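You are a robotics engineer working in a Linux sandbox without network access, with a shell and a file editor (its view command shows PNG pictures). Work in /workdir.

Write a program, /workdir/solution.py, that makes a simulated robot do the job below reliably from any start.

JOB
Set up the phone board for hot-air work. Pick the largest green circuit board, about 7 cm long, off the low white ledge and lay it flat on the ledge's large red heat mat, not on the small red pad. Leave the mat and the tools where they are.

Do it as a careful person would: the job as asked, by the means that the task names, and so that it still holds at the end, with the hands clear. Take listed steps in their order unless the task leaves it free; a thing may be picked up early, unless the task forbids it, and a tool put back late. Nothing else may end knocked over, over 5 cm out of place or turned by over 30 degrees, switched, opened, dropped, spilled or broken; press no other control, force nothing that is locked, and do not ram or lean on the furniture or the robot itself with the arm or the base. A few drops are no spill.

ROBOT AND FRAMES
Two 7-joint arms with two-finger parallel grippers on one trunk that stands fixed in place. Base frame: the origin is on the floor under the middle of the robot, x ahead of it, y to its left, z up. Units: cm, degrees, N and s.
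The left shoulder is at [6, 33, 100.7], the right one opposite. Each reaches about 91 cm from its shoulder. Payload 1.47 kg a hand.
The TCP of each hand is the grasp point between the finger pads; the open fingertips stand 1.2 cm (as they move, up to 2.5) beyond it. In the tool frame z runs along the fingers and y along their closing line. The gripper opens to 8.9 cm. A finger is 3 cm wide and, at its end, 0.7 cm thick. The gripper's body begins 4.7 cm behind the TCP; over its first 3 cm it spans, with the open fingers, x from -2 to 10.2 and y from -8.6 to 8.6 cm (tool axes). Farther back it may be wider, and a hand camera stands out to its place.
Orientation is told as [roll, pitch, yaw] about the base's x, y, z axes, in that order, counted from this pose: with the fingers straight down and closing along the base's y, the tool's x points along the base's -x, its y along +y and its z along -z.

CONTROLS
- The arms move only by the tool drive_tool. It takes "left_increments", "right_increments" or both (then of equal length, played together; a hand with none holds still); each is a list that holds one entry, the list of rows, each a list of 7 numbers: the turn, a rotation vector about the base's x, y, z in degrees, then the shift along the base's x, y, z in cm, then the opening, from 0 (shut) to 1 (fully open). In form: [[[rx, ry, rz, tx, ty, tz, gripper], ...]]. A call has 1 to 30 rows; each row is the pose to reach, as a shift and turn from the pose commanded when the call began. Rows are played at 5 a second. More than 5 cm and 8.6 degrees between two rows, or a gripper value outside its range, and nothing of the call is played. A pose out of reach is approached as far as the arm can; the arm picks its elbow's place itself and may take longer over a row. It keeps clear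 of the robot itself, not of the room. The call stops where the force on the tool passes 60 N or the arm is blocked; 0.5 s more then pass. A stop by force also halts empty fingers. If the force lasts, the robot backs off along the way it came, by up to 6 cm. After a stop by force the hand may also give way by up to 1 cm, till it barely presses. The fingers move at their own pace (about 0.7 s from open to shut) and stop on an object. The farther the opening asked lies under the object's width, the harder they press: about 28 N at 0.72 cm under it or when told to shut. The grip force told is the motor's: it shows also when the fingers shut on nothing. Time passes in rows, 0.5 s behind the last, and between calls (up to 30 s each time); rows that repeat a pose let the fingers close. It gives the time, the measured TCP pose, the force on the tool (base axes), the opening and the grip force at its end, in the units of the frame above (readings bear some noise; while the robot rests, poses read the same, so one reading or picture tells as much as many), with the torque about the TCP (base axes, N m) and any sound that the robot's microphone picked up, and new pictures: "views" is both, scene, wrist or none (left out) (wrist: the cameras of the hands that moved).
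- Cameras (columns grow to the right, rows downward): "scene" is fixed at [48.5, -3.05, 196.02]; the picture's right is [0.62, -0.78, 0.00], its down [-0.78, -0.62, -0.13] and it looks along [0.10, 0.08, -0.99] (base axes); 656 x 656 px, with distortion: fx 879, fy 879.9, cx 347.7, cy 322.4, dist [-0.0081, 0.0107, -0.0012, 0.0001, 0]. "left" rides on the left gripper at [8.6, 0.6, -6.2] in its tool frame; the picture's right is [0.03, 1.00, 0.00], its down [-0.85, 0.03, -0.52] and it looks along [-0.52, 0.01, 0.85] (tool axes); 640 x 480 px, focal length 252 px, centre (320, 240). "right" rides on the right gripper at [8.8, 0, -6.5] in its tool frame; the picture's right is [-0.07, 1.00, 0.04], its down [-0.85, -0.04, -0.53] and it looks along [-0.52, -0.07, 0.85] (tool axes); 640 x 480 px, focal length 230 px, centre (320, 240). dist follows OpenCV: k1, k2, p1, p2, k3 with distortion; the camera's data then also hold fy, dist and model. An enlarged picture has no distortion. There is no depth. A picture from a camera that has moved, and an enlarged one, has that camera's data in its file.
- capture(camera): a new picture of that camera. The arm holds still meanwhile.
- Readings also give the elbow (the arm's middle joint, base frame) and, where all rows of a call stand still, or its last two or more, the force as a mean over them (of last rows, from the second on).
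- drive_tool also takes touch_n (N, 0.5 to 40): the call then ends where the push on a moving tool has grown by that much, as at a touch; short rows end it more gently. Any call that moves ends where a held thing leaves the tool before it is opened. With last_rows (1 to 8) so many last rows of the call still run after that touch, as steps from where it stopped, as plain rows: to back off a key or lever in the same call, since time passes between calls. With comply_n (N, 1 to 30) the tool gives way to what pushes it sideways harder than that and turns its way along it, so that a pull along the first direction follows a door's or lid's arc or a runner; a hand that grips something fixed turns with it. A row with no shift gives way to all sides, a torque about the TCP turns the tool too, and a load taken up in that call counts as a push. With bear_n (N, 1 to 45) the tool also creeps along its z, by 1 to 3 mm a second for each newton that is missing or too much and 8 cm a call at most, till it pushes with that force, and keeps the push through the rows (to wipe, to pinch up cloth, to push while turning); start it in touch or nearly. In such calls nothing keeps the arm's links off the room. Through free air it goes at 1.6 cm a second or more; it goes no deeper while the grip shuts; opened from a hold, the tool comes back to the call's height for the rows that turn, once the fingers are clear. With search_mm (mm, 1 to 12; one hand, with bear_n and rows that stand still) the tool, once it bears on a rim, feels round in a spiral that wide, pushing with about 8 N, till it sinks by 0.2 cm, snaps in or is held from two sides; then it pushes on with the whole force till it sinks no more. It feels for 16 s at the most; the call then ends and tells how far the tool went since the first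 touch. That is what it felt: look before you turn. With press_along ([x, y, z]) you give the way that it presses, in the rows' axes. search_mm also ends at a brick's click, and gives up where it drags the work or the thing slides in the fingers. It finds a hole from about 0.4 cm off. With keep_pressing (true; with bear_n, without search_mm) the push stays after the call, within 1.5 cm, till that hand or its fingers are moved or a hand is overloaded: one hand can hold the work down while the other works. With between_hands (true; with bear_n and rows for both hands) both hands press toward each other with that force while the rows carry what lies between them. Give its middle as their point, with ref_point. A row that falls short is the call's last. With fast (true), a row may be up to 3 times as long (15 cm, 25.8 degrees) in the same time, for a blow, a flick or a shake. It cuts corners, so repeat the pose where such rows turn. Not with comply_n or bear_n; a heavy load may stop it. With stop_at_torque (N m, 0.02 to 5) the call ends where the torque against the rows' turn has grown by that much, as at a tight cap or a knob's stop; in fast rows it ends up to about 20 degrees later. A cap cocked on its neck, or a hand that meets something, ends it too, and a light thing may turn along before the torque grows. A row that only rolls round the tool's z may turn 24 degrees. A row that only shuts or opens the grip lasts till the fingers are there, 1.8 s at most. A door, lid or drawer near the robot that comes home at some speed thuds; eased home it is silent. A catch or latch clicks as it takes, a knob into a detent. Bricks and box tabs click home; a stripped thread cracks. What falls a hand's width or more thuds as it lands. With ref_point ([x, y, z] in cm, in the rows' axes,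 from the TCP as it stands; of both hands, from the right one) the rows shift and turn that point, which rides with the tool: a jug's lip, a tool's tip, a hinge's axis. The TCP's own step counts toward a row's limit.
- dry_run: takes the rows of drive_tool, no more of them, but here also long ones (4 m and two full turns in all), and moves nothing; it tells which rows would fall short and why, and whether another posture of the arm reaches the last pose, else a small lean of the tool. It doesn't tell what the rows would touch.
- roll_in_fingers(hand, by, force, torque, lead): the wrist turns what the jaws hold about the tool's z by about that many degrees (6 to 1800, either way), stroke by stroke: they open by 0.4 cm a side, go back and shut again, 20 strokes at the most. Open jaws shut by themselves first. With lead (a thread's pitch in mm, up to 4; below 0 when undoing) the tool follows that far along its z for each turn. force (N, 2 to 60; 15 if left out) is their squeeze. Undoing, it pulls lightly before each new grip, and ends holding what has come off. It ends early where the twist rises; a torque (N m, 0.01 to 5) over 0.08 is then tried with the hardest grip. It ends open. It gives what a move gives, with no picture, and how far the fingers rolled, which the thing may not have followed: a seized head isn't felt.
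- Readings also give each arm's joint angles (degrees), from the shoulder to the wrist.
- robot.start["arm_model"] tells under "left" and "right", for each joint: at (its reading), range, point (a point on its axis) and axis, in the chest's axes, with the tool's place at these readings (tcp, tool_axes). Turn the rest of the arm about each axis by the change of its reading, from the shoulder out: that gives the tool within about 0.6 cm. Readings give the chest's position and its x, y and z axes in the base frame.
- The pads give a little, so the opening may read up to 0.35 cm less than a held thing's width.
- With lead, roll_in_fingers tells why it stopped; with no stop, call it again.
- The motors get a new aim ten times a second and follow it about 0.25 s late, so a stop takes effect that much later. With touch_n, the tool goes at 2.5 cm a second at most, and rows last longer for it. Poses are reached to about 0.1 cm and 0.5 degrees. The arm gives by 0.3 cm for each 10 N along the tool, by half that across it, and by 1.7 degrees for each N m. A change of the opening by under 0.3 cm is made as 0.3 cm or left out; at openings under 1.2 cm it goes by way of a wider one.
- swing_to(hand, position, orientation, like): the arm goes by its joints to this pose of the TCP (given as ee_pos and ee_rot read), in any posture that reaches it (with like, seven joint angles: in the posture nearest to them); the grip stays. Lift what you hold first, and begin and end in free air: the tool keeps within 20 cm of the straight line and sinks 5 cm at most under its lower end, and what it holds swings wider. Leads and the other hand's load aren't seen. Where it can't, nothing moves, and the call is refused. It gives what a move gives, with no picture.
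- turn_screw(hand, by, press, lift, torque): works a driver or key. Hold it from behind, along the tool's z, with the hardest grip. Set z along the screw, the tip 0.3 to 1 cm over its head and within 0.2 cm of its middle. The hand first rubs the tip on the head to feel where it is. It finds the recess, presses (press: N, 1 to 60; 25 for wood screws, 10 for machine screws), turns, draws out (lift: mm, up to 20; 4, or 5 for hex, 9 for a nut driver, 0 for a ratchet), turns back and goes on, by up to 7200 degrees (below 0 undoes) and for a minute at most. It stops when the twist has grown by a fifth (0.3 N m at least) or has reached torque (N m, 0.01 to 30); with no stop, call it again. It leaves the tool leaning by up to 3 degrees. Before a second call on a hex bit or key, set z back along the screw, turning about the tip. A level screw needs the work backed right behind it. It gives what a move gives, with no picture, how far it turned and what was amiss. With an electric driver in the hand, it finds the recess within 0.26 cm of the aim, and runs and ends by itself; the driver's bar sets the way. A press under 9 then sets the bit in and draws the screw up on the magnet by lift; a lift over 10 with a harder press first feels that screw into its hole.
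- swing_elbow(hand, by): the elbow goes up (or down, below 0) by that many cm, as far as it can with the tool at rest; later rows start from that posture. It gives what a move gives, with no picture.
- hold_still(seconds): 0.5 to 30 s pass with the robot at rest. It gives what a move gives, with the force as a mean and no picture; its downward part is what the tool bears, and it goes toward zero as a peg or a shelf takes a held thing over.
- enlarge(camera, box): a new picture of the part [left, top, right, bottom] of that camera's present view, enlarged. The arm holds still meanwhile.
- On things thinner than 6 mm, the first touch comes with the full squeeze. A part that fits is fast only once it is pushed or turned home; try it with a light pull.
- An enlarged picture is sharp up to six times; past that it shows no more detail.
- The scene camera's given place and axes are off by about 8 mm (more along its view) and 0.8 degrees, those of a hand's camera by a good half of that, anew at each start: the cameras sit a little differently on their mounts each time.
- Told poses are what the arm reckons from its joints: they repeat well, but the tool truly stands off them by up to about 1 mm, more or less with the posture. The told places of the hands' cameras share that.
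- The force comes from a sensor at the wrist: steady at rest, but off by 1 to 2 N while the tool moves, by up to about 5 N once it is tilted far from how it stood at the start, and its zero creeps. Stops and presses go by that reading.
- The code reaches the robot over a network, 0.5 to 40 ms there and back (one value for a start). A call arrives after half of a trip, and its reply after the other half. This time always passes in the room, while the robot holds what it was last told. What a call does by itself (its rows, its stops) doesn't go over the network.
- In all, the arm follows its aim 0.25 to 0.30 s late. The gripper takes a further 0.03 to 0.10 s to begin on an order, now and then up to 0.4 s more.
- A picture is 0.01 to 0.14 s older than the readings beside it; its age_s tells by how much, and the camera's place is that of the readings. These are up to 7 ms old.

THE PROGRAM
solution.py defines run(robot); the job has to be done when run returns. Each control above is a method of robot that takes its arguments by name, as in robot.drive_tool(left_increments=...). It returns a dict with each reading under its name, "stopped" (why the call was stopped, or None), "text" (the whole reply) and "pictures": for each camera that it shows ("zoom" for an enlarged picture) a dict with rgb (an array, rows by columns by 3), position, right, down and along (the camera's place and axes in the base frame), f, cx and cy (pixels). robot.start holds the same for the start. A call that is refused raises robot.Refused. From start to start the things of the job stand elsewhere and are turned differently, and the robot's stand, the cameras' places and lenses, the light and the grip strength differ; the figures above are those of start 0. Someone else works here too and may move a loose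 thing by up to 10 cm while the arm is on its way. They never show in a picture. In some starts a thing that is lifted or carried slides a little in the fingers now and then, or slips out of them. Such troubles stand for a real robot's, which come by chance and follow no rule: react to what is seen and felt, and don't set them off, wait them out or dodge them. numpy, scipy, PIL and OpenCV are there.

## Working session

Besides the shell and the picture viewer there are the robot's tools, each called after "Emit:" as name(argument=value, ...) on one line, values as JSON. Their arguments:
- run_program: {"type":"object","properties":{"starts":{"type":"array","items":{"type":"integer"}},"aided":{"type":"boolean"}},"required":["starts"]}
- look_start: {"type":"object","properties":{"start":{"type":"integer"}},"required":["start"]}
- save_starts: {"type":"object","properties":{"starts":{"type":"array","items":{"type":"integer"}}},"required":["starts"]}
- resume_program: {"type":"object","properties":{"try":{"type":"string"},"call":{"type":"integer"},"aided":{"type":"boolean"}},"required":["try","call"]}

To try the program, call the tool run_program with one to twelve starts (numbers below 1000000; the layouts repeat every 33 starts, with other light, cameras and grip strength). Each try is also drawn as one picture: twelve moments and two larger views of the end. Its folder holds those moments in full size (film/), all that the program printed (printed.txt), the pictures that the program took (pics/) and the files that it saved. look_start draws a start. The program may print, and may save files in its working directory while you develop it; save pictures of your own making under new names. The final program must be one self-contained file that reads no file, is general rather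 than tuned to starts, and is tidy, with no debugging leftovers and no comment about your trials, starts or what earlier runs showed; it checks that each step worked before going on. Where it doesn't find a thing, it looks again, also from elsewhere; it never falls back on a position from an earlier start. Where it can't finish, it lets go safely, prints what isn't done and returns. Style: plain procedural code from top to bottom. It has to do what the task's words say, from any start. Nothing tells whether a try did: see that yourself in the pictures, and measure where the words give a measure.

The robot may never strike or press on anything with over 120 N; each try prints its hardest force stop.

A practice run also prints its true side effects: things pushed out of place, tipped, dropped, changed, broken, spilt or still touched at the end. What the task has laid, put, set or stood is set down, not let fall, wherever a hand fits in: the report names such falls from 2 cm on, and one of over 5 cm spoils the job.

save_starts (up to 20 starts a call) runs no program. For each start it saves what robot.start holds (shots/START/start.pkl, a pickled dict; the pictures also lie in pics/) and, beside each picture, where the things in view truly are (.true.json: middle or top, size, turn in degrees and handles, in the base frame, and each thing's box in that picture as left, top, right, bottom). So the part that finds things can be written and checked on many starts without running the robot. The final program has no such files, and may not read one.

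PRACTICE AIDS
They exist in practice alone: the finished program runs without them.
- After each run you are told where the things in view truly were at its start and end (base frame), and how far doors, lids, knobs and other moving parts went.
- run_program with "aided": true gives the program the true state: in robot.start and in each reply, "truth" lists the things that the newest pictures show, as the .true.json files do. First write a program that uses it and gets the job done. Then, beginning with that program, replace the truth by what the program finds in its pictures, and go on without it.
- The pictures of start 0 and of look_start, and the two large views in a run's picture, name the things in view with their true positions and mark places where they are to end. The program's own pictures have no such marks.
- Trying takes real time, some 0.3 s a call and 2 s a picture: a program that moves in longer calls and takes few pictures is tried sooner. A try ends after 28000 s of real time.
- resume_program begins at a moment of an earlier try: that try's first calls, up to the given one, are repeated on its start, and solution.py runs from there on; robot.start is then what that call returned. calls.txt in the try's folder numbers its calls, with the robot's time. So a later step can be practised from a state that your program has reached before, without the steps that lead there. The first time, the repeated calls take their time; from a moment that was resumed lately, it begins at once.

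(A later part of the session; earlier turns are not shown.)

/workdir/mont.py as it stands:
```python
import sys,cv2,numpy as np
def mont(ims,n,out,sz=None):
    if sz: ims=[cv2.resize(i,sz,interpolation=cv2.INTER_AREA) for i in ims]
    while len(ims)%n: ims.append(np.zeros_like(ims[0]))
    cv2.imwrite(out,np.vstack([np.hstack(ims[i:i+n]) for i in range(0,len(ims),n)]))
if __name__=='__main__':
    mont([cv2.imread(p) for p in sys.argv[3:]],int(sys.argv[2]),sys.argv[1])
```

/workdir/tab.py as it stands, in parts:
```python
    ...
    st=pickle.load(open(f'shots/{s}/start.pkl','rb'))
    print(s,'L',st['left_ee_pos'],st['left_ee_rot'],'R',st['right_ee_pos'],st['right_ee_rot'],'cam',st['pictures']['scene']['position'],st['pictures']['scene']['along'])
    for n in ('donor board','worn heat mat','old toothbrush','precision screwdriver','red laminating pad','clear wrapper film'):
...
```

View /workdir/m1.png

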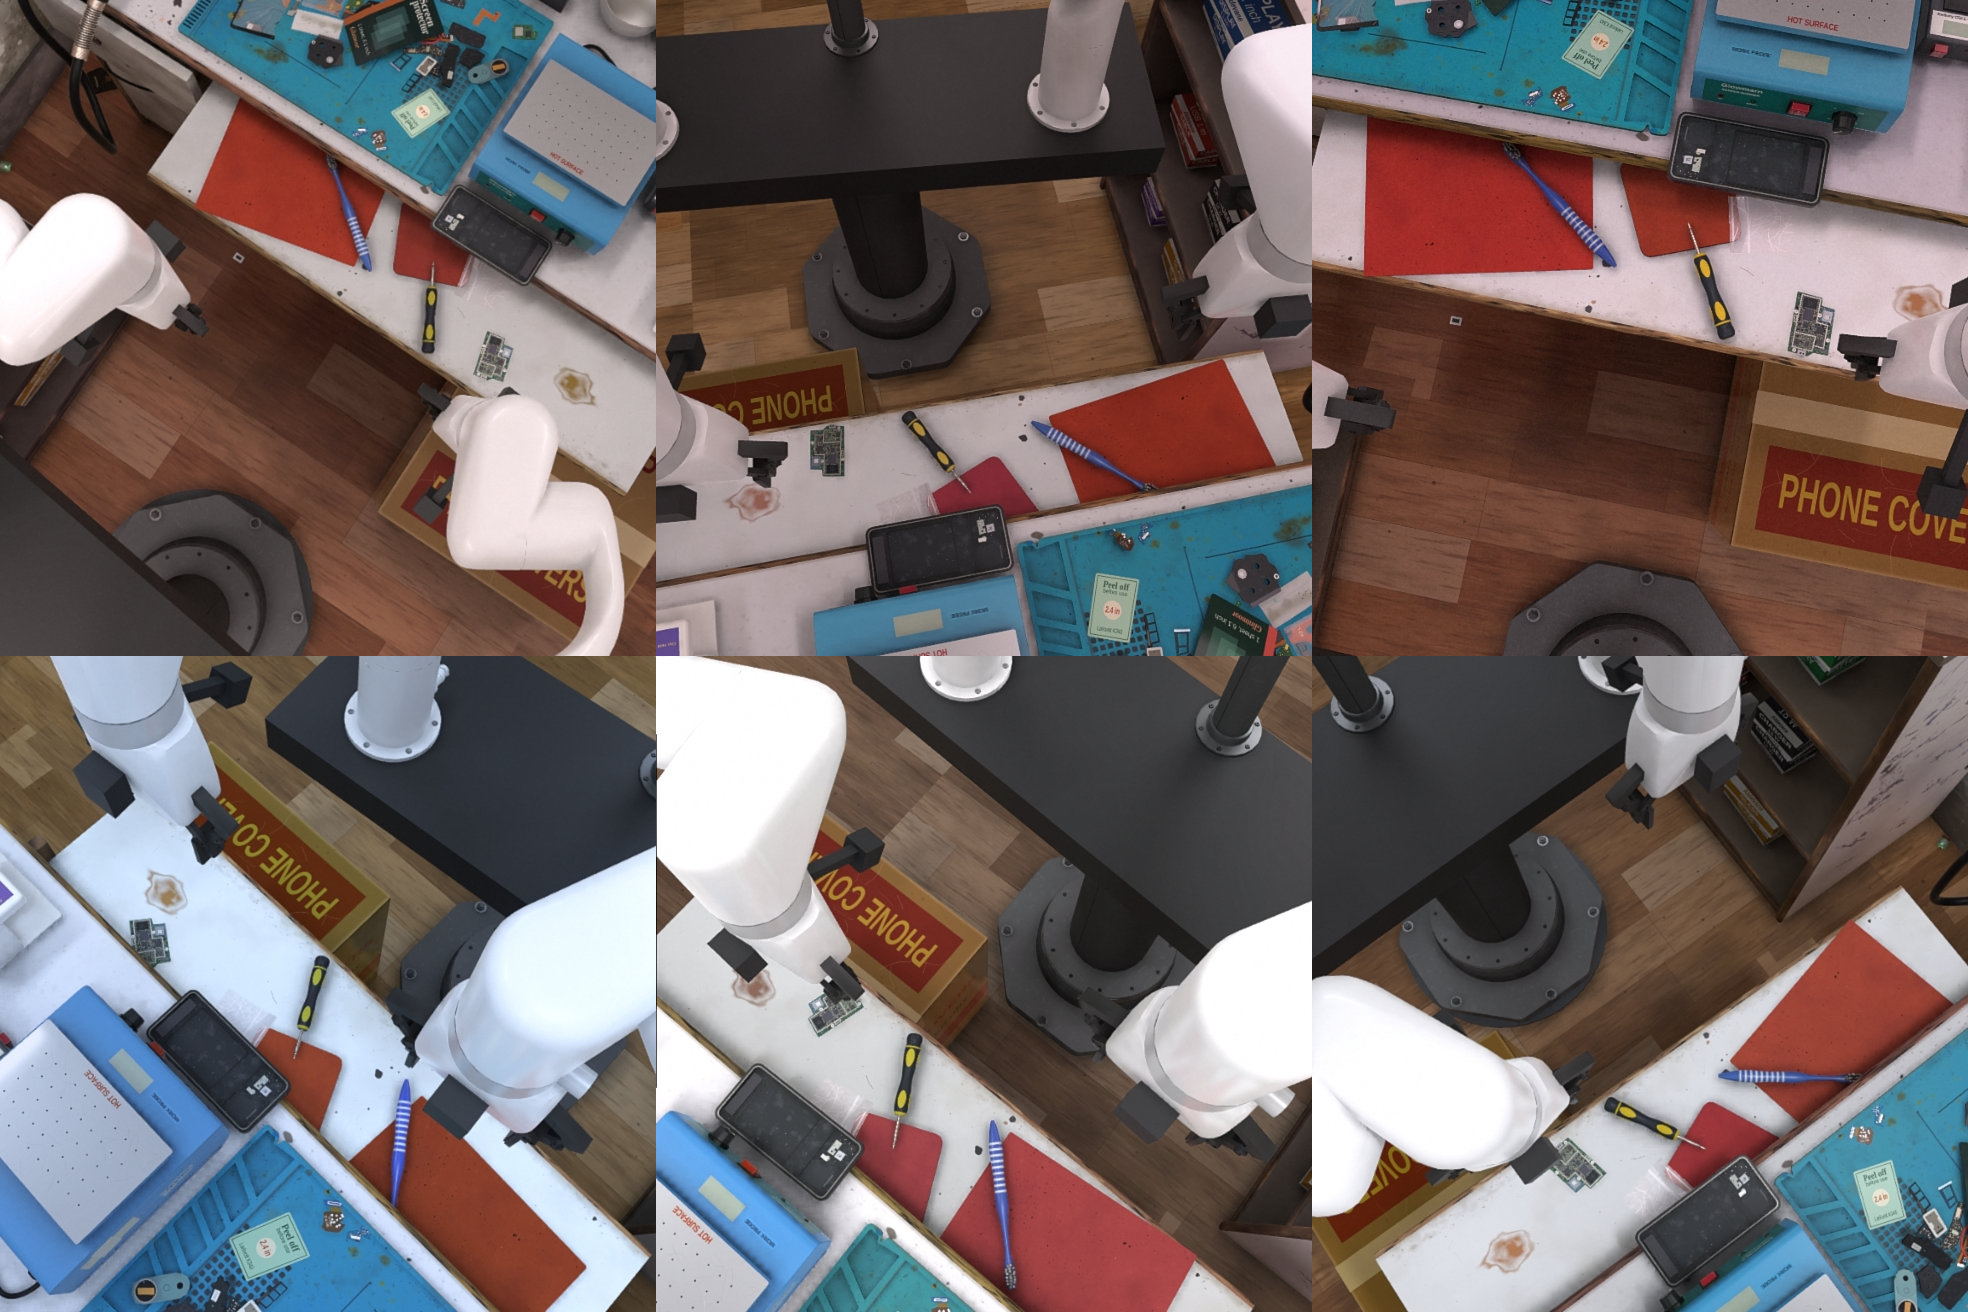

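View /workdir/m2.png

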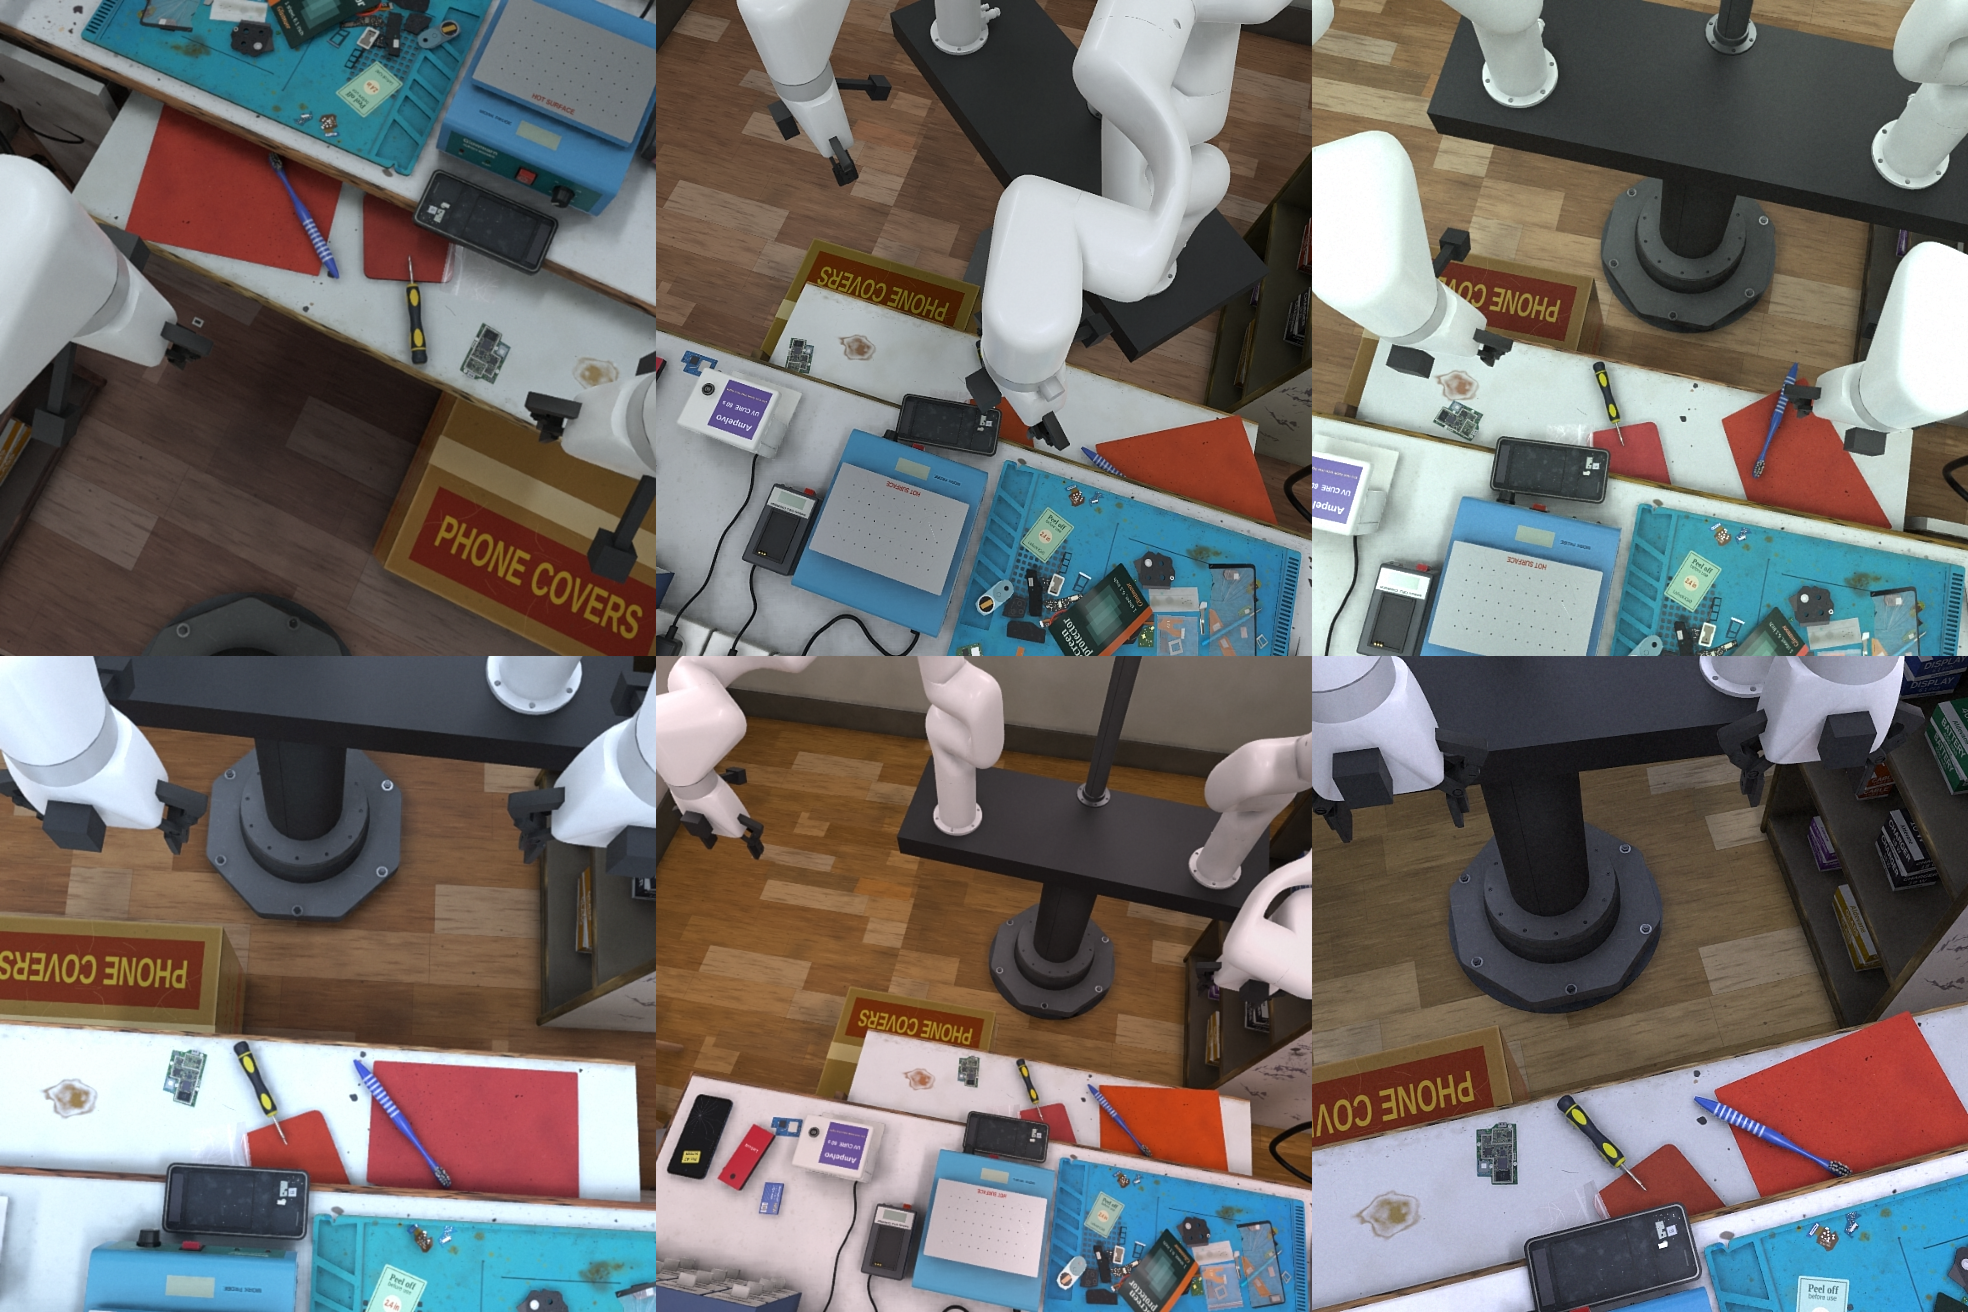

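```bash
cd /workdir; python3 mont.py m1.png 3 shots/{12,13,14,15,16,17,18,19}/pics/000_scene.png; python3 mont.py m2.png 3 shots/{3,7,8,13,18,19}/pics/000_right.png shots/{7,13,19}/pics/000_left.png; cat shots/7/pics/000_left.true.json
```

```text
{"time_s": 0.0, "things": [{"name": "donor board", "centre": [66.7, 16.7, 73.7], "size": [6.8, 4.3, 0.4], "yaw": -125.0, "tilt": 0, "foot_top_z": [73.5, 73.8], "box": [164, 269, 198, 294]}, {"name": "worn heat mat", "top": [23.3, 65.1, 73.7], "size": [17.0, 12.0], "yaw": -33.0, "box": [401, 0, 602, 118]}, {"name": "warmer power switch", "centre": [56.5, 43.3, 84.2], "handles": [[56.0, 42.9, 84.9]], "moves": "turns", "axis": [-0.66, 0.75, 0.0], "pivot": [56.6, 43.5, 84.2], "now": -0.0, "shut_open": [0.0, 24.0], "box": [290, 280, 304, 295]}, {"name": "opened phone", "centre": [50.7, 41.4, 79.4], "size": [15.8, 7.4, 0.9], "yaw": -41.0, "tilt": 0, "foot_top_z": [79.0, 79.9], "box": [244, 185, 342, 278]}, {"name": "warmer dial", "centre": [59.0, 39.6, 84.1], "handles": [[58.8, 39.4, 84.1]], "moves": "turns", "axis": [0.75, 0.66, 0.0], "pivot": [59.6, 40.1, 84.1], "now": 0.0, "shut_open": [0.0, 270.0], "box": [266, 289, 283, 307]}, {"name": "SIM reader flex cable", "centre": [40.0, 60.3, 79.4], "size": [3.0, 2.3, 0.1], "yaw": 80.0, "tilt": 3, "foot_top_z": [79.3, 79.5], "box": [422, 164, 451, 183]}, {"name": "display label card", "centre": [46.4, 62.8, 79.3], "size": [6.8, 4.8, 0.0], "yaw": 19.0, "tilt": 0, "foot_top_z": [79.3, 79.3], "box": [422, 195, 459, 245]}, {"name": "screen warmer", "centre": [64.6, 51.3, 84.3], "size": [20.0, 22.2, 10.6], "yaw": -49.0, "tilt": 0, "foot_top_z": [79.0, 89.6], "box": [250, 242, 424, 400]}, {"name": "blue port board", "centre": [37.4, 62.2, 79.3], "size": [2.9, 1.6, 0.1], "yaw": 7.0, "tilt": 2,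 "foot_top_z": [79.2, 79.4], "box": [452, 143, 467, 166]}, {"name": "red laminating pad", "centre": [43.9, 44.9, 73.8], "size": [11.8, 11.0, 0.6], "yaw": -28.0, "tilt": 0, "foot_top_z": [73.5, 74.1], "box": [277, 138, 367, 203]}, {"name": "black SIM tray", "centre": [46.4, 67.2, 79.4], "size": [3.0, 1.3, 0.1], "yaw": 38.0, "tilt": 0, "foot_top_z": [79.3, 79.4], "box": [467, 213, 482, 234]}, {"name": "clear wrapper film", "centre": [49.1, 37.9, 73.7], "corners": [[53.8, 38.3, 73.5], [48.2, 42.4, 74.3], [44.5, 37.5, 74.2], [50.0, 33.3, 73.5]], "top_z": 74.3, "own_corners": [[44.5, 37.5, 74.2], [50.0, 33.3, 73.5], [53.8, 38.3, 73.5], [48.2, 42.4, 74.3]], "lies_open": 1.0, "box": [252, 186, 290, 224]}, {"name": "precision screwdriver", "centre": [40.8, 36.6, 74.4], "size": [12.9, 1.9, 1.9], "yaw": -110.0, "tilt": 1, "foot_top_z": [73.4, 75.4], "box": [222, 139, 304, 178]}, {"name": "vibration motor", "centre": [50.5, 68.2, 79.4], "size": [2.2, 1.6, 0.3], "yaw": 50.0, "tilt": 0, "foot_top_z": [79.3, 79.6], "box": [462, 242, 477, 255]}, {"name": "white loudspeaker", "centre": [49.1, 69.0, 79.4], "size": [2.8, 1.6, 0.3], "yaw": 35.0, "tilt": 0, "foot_top_z": [79.3, 79.6], "box": [471, 232, 489, 252]}, {"name": "speaker box", "centre": [52.1, 68.2, 79.5], "size": [6.2, 2.0, 0.4], "yaw": 62.0, "tilt": 0, "foot_top_z": [79.3, 79.7], "box": [448, 248, 486, 272]}]}
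```

View /workdir/m1.png

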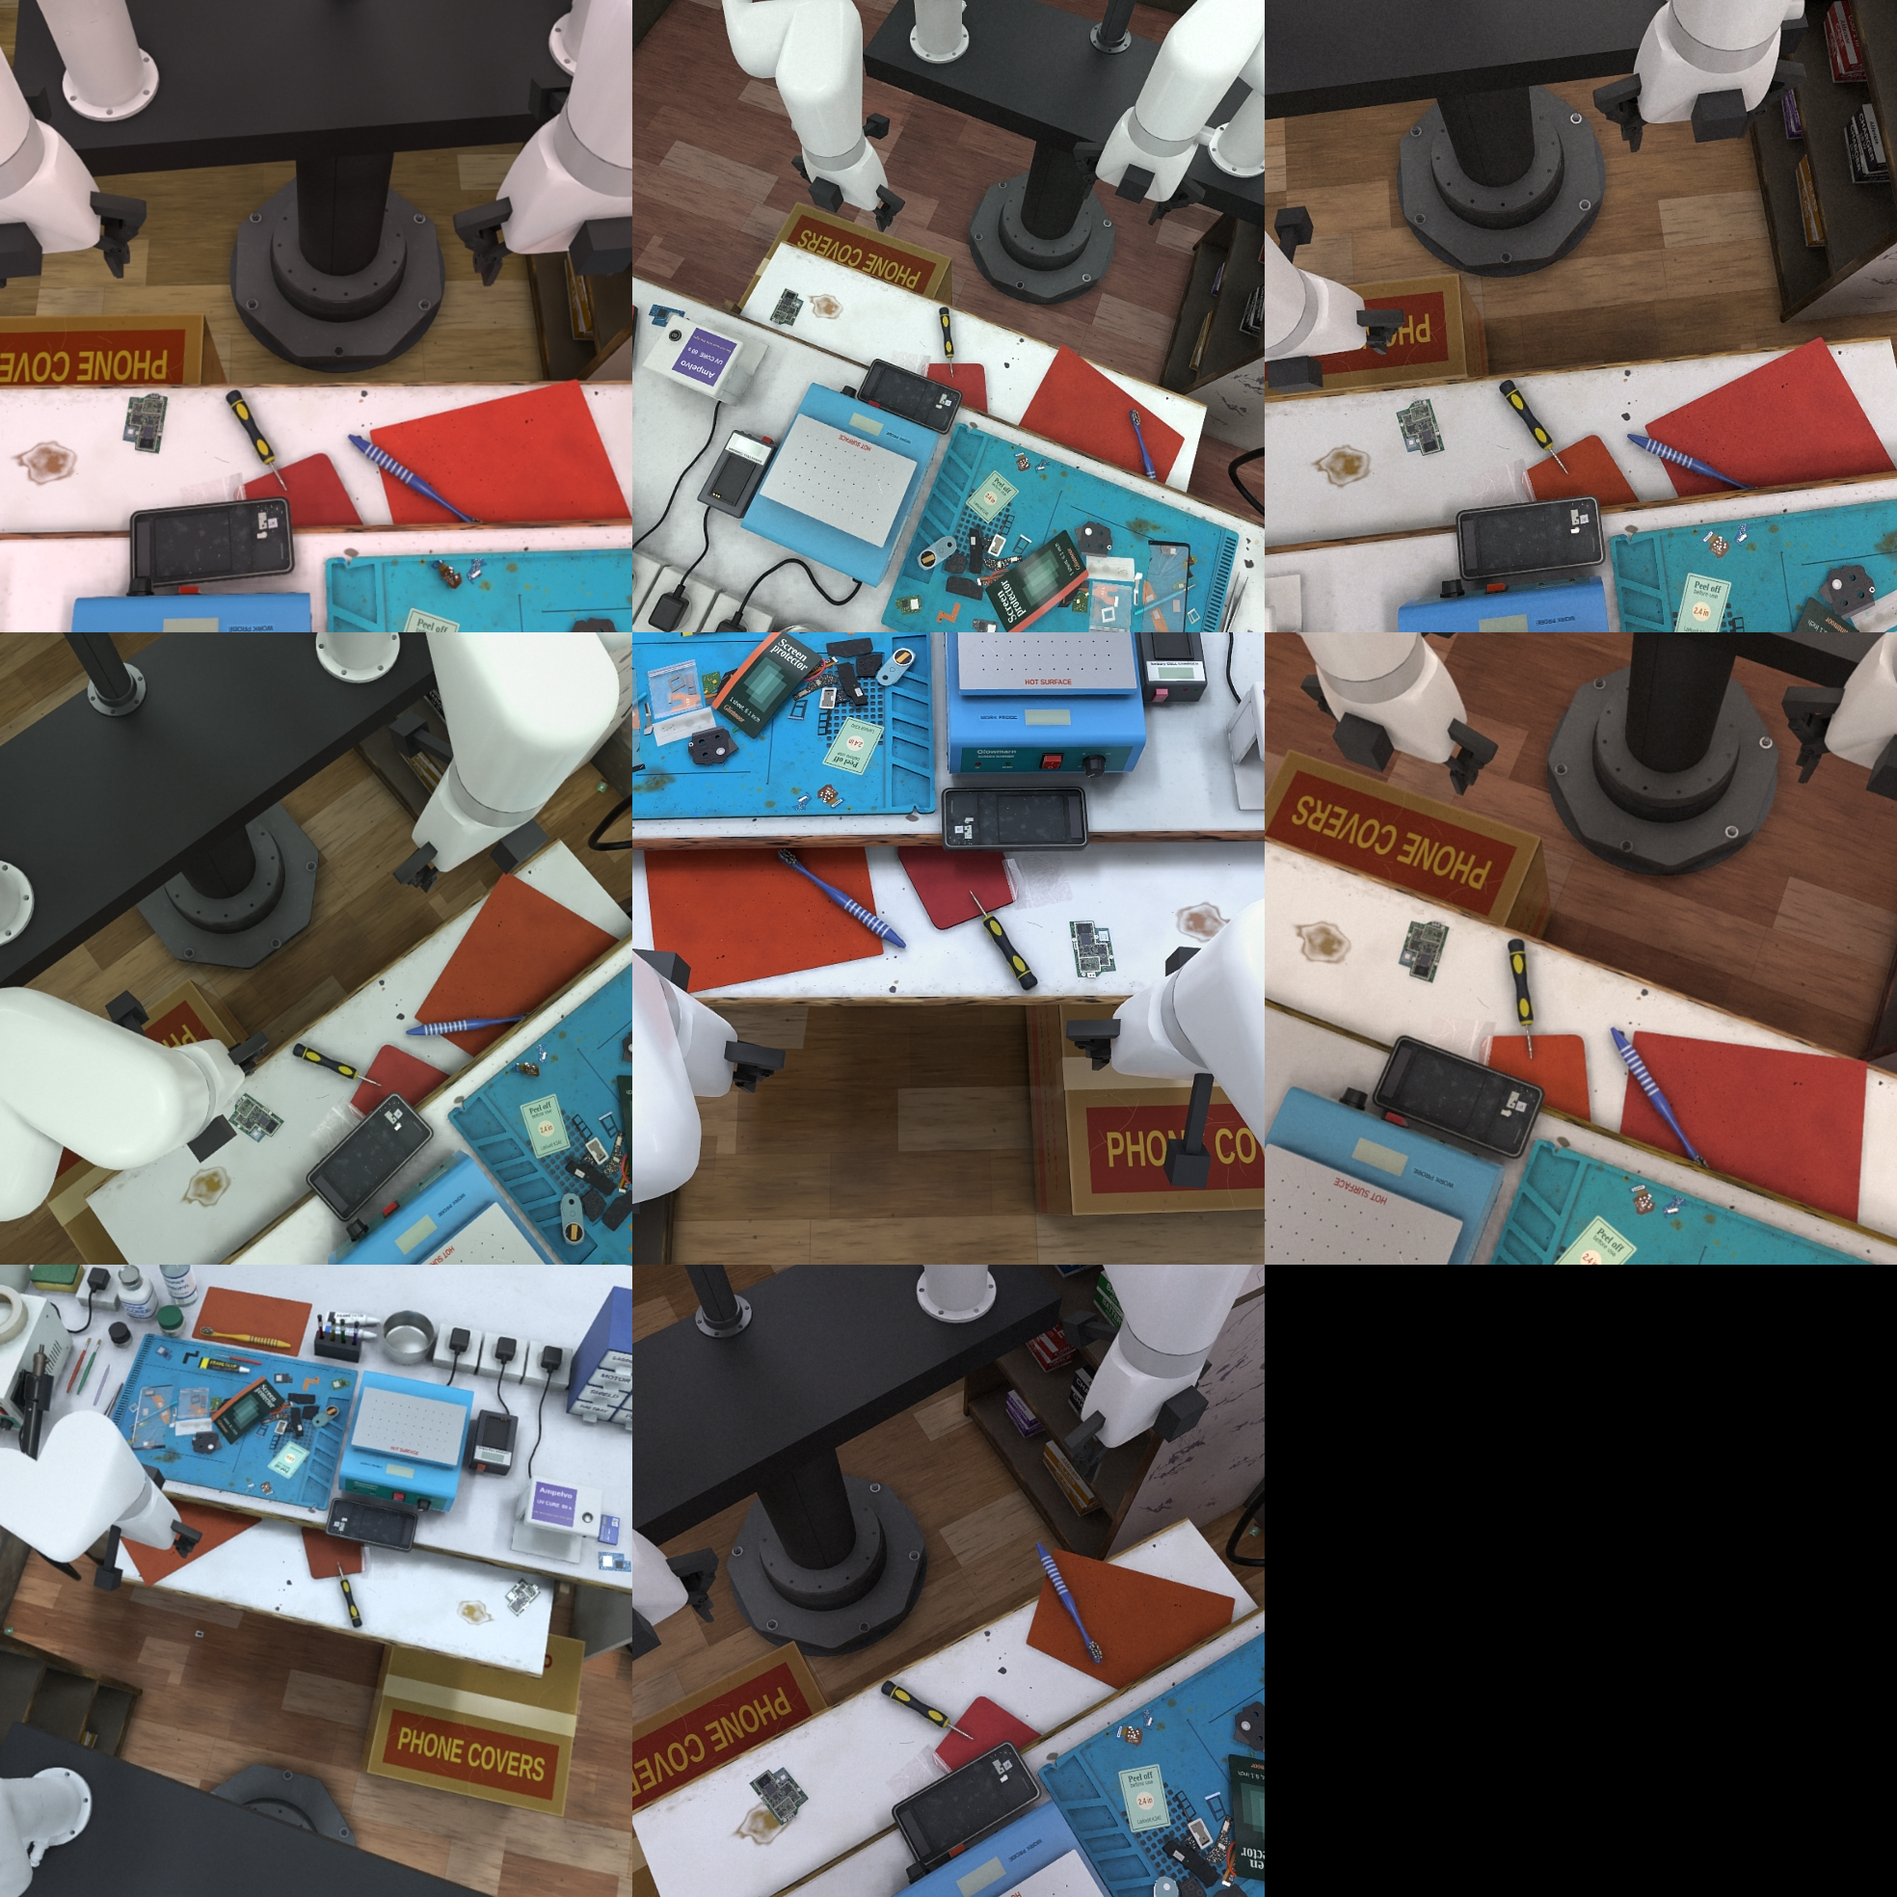

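View /workdir/m2.png

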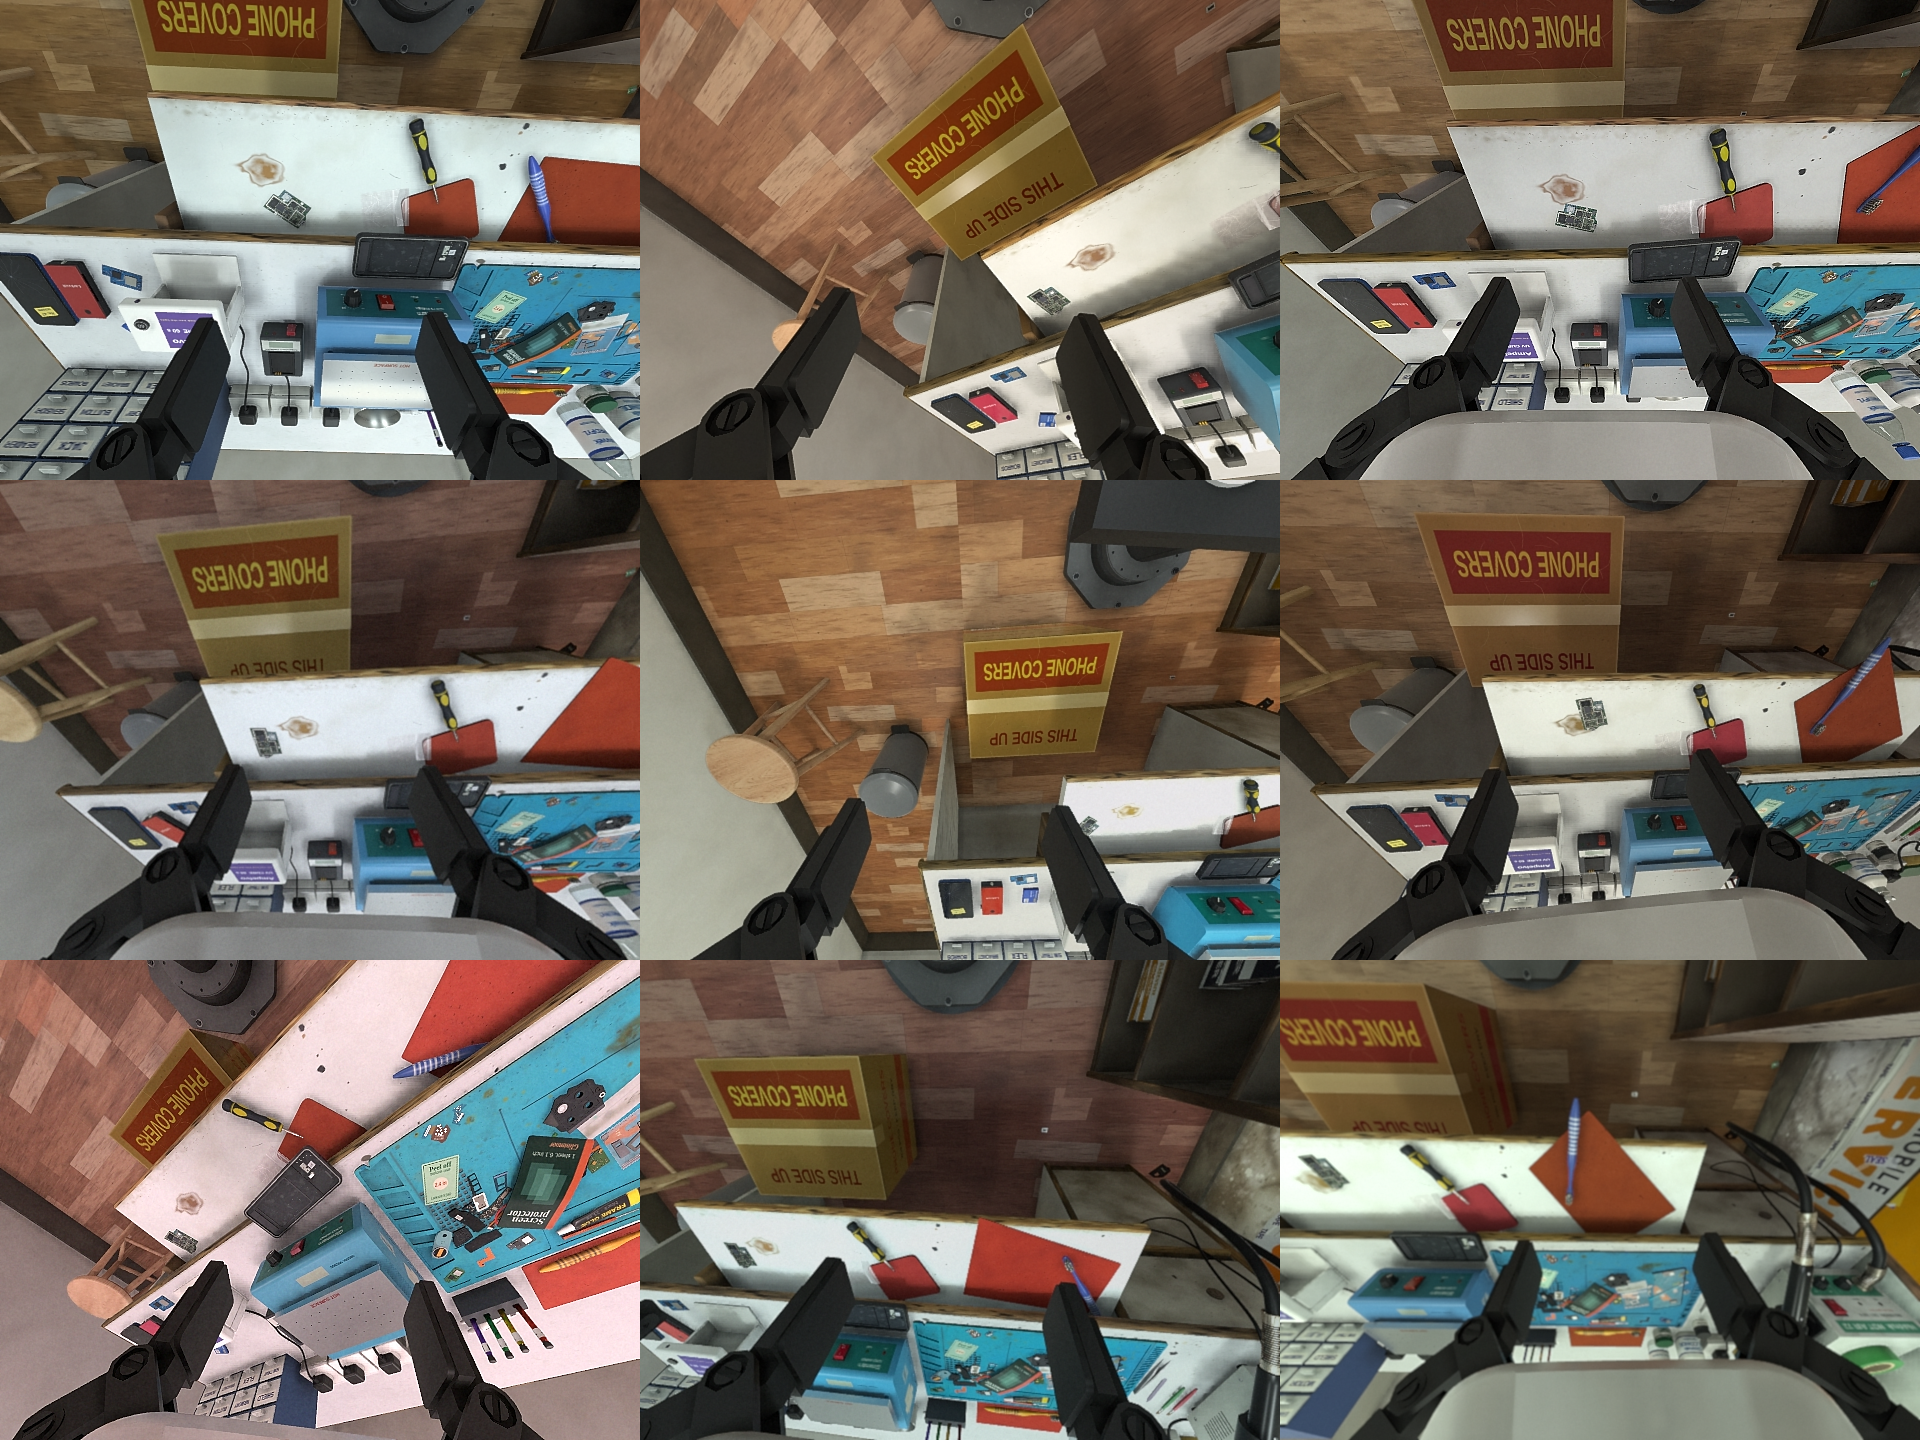

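```bash
cd /workdir; cat > dev.py <<'E'
import json,pickle,sys,glob,numpy as np,cv2
def load(s):
    th={}
    for c in ('scene','left','right'):
        for t in json.load(open(f'/workdir/shots/{s}/pics/000_{c}.true.json'))['things']: th[t['name']]=t
    return pickle.load(open(f'/workdir/shots/{s}/start.pkl','rb')),th
def bench(th):
    w=th['screen warmer']; a=np.radians(w['yaw']+90)
    R=np.array([[np.cos(a),-np.sin(a)],[np.sin(a),np.cos(a)]])
    return np.array(w['centre'][:2]),R,w['foot_top_z'][0]
def project(p,P):
    d=np.asarray(P,float)-p['position']
    z=d@p['along']; x=d@p['right']/z; y=d@p['down']/z
    if 'dist' in p:
        k1,k2,p1,p2,k3=p['dist']; r=x*x+y*y; g=1+r*(k1+r*(k2+r*k3))
        x,y=x*g+2*p1*x*y+p2*(r+2*x*x),y*g+p1*(r+2*y*y)+2*p2*x*y
    return np.stack([p['f']*x+p['cx'],p.get('fy',p['f'])*y+p['cy']],-1)
def starts(): return sorted(int(p.split('/')[-1]) for p in glob.glob('/workdir/shots/*'))
E
cat > g1.py <<'E'
from dev import *
np.set_printoptions(precision=1,suppress=True,linewidth=200)
for s in starts():
    st,th=load(s); o,R,zb=bench(th); y0=th['screen warmer']['yaw']+90
    out=[s,'yaw',y0,'rob',(-o)@R]
    for n in ('donor board','worn heat mat','precision screwdriver','opened phone','UV curing lamp'):
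        t=th.get(n)
        if t: out+=[n[:5],(np.array(t.get('centre',t.get('top'))[:2])-o)@R,t['yaw']-y0]
    b=np.array(th['donor board']['centre'][:2]); m=np.array(th['worn heat mat']['top'][:2])
    out+=['Rb,Rm,Lb,Lm',np.array([np.linalg.norm(q-np.array([6,sy])) for sy in (-33,33) for q in (b,m)])]
    print(*out)
for s in starts():
    st,th=load(s)
    print(s,*[f"{(st['pictures'][h]['position']-st[h+'_ee_pos'])*[-1,1,-1]} {st['pictures'][h]['along']*[-100,100,-100]} {st['pictures'][h]['f']} {st['pictures'][h].get('dist')}" for h in ('left','right')],st['pictures']['scene']['f'],st['pictures']['scene'].get('model'),st['pictures']['scene']['rgb'].shape)
ims=[]
for s,c in ((0,'scene'),(18,'scene'),(16,'scene'),(3,'right'),(19,'left'),(7,'scene')):
    st,th=load(s); o,R,zb=bench(th); z=th['donor board']['foot_top_z'][0]
    U,V=np.meshgrid(np.arange(-5,-45,-.1),np.arange(55,-45,-.1),indexing='ij')
    P=np.dstack([np.dstack([U,V])@R.T+o,np.full(U.shape,z)])
    p=st['pictures'][c]; uv=project(p,P).astype(np.float32)
    im=cv2.remap(p['rgb'][...,::-1],uv[...,0],uv[...,1],cv2.INTER_LINEAR)
    for u in range(-10,-45,-5):
        r=int((-5-u)*10); im[r,::6]=(0,255,0); cv2.putText(im,str(u),(0,r),0,.4,(0,255,255))
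    for v in range(50,-45,-10):
        r=int((55-v)*10); im[::6,r]=(0,255,0); cv2.putText(im,str(v),(r,12),0,.4,(0,255,255))
    ims.append(im)
from mont import mont
mont(ims,2,'m1.png')
E
python3 g1.py
```

```text
0 yaw 6.0 rob [-97.3  11.8] donor [-28.7  -6.9] 15.0 worn  [-24.9  29.2] -90.0 preci [-27.6   4.6] -151.0 opene [-15.6   2.9] -90.0 UV cu [ -9.2 -28.3] -90.0 Rb,Rm,Lb,Lm [67.7 86.4 78.1 64.7]
1 yaw 5.0 rob [-87.3   1.1] donor [-30.5  -9.1] -6.0 worn  [-25.2  31.3] -95.0 preci [-27.6   4.6] -151.0 opene [-15.6   3. ] -90.0 UV cu [ -9.2 -28.3] -90.0 Rb,Rm,Lb,Lm [58.5 86.8 64.1 53.4]
2 yaw 1.0 rob [-91.1   3.3] donor [-30.3  -7.2] 0.0 worn  [-24.9  29.2] -90.0 preci [-27.6   4.7] -151.0 opene [-15.7   3. ] -90.0 UV cu [ -9.4 -28.2] -90.0 Rb,Rm,Lb,Lm [59.8 84.7 69.4 60. ]Traceback (most recent call last):
  File "/workdir/g1.py", line 4, in <module>
    st,th=load(s); o,R,zb=bench(th); y0=th['screen warmer']['yaw']+90
                          ~~~~~^^^^
  File "/workdir/dev.py", line 8, in bench
    w=th['screen warmer']; a=np.radians(w['yaw']+90)
      ~~^^^^^^^^^^^^^^^^^
KeyError: 'screen warmer'
```

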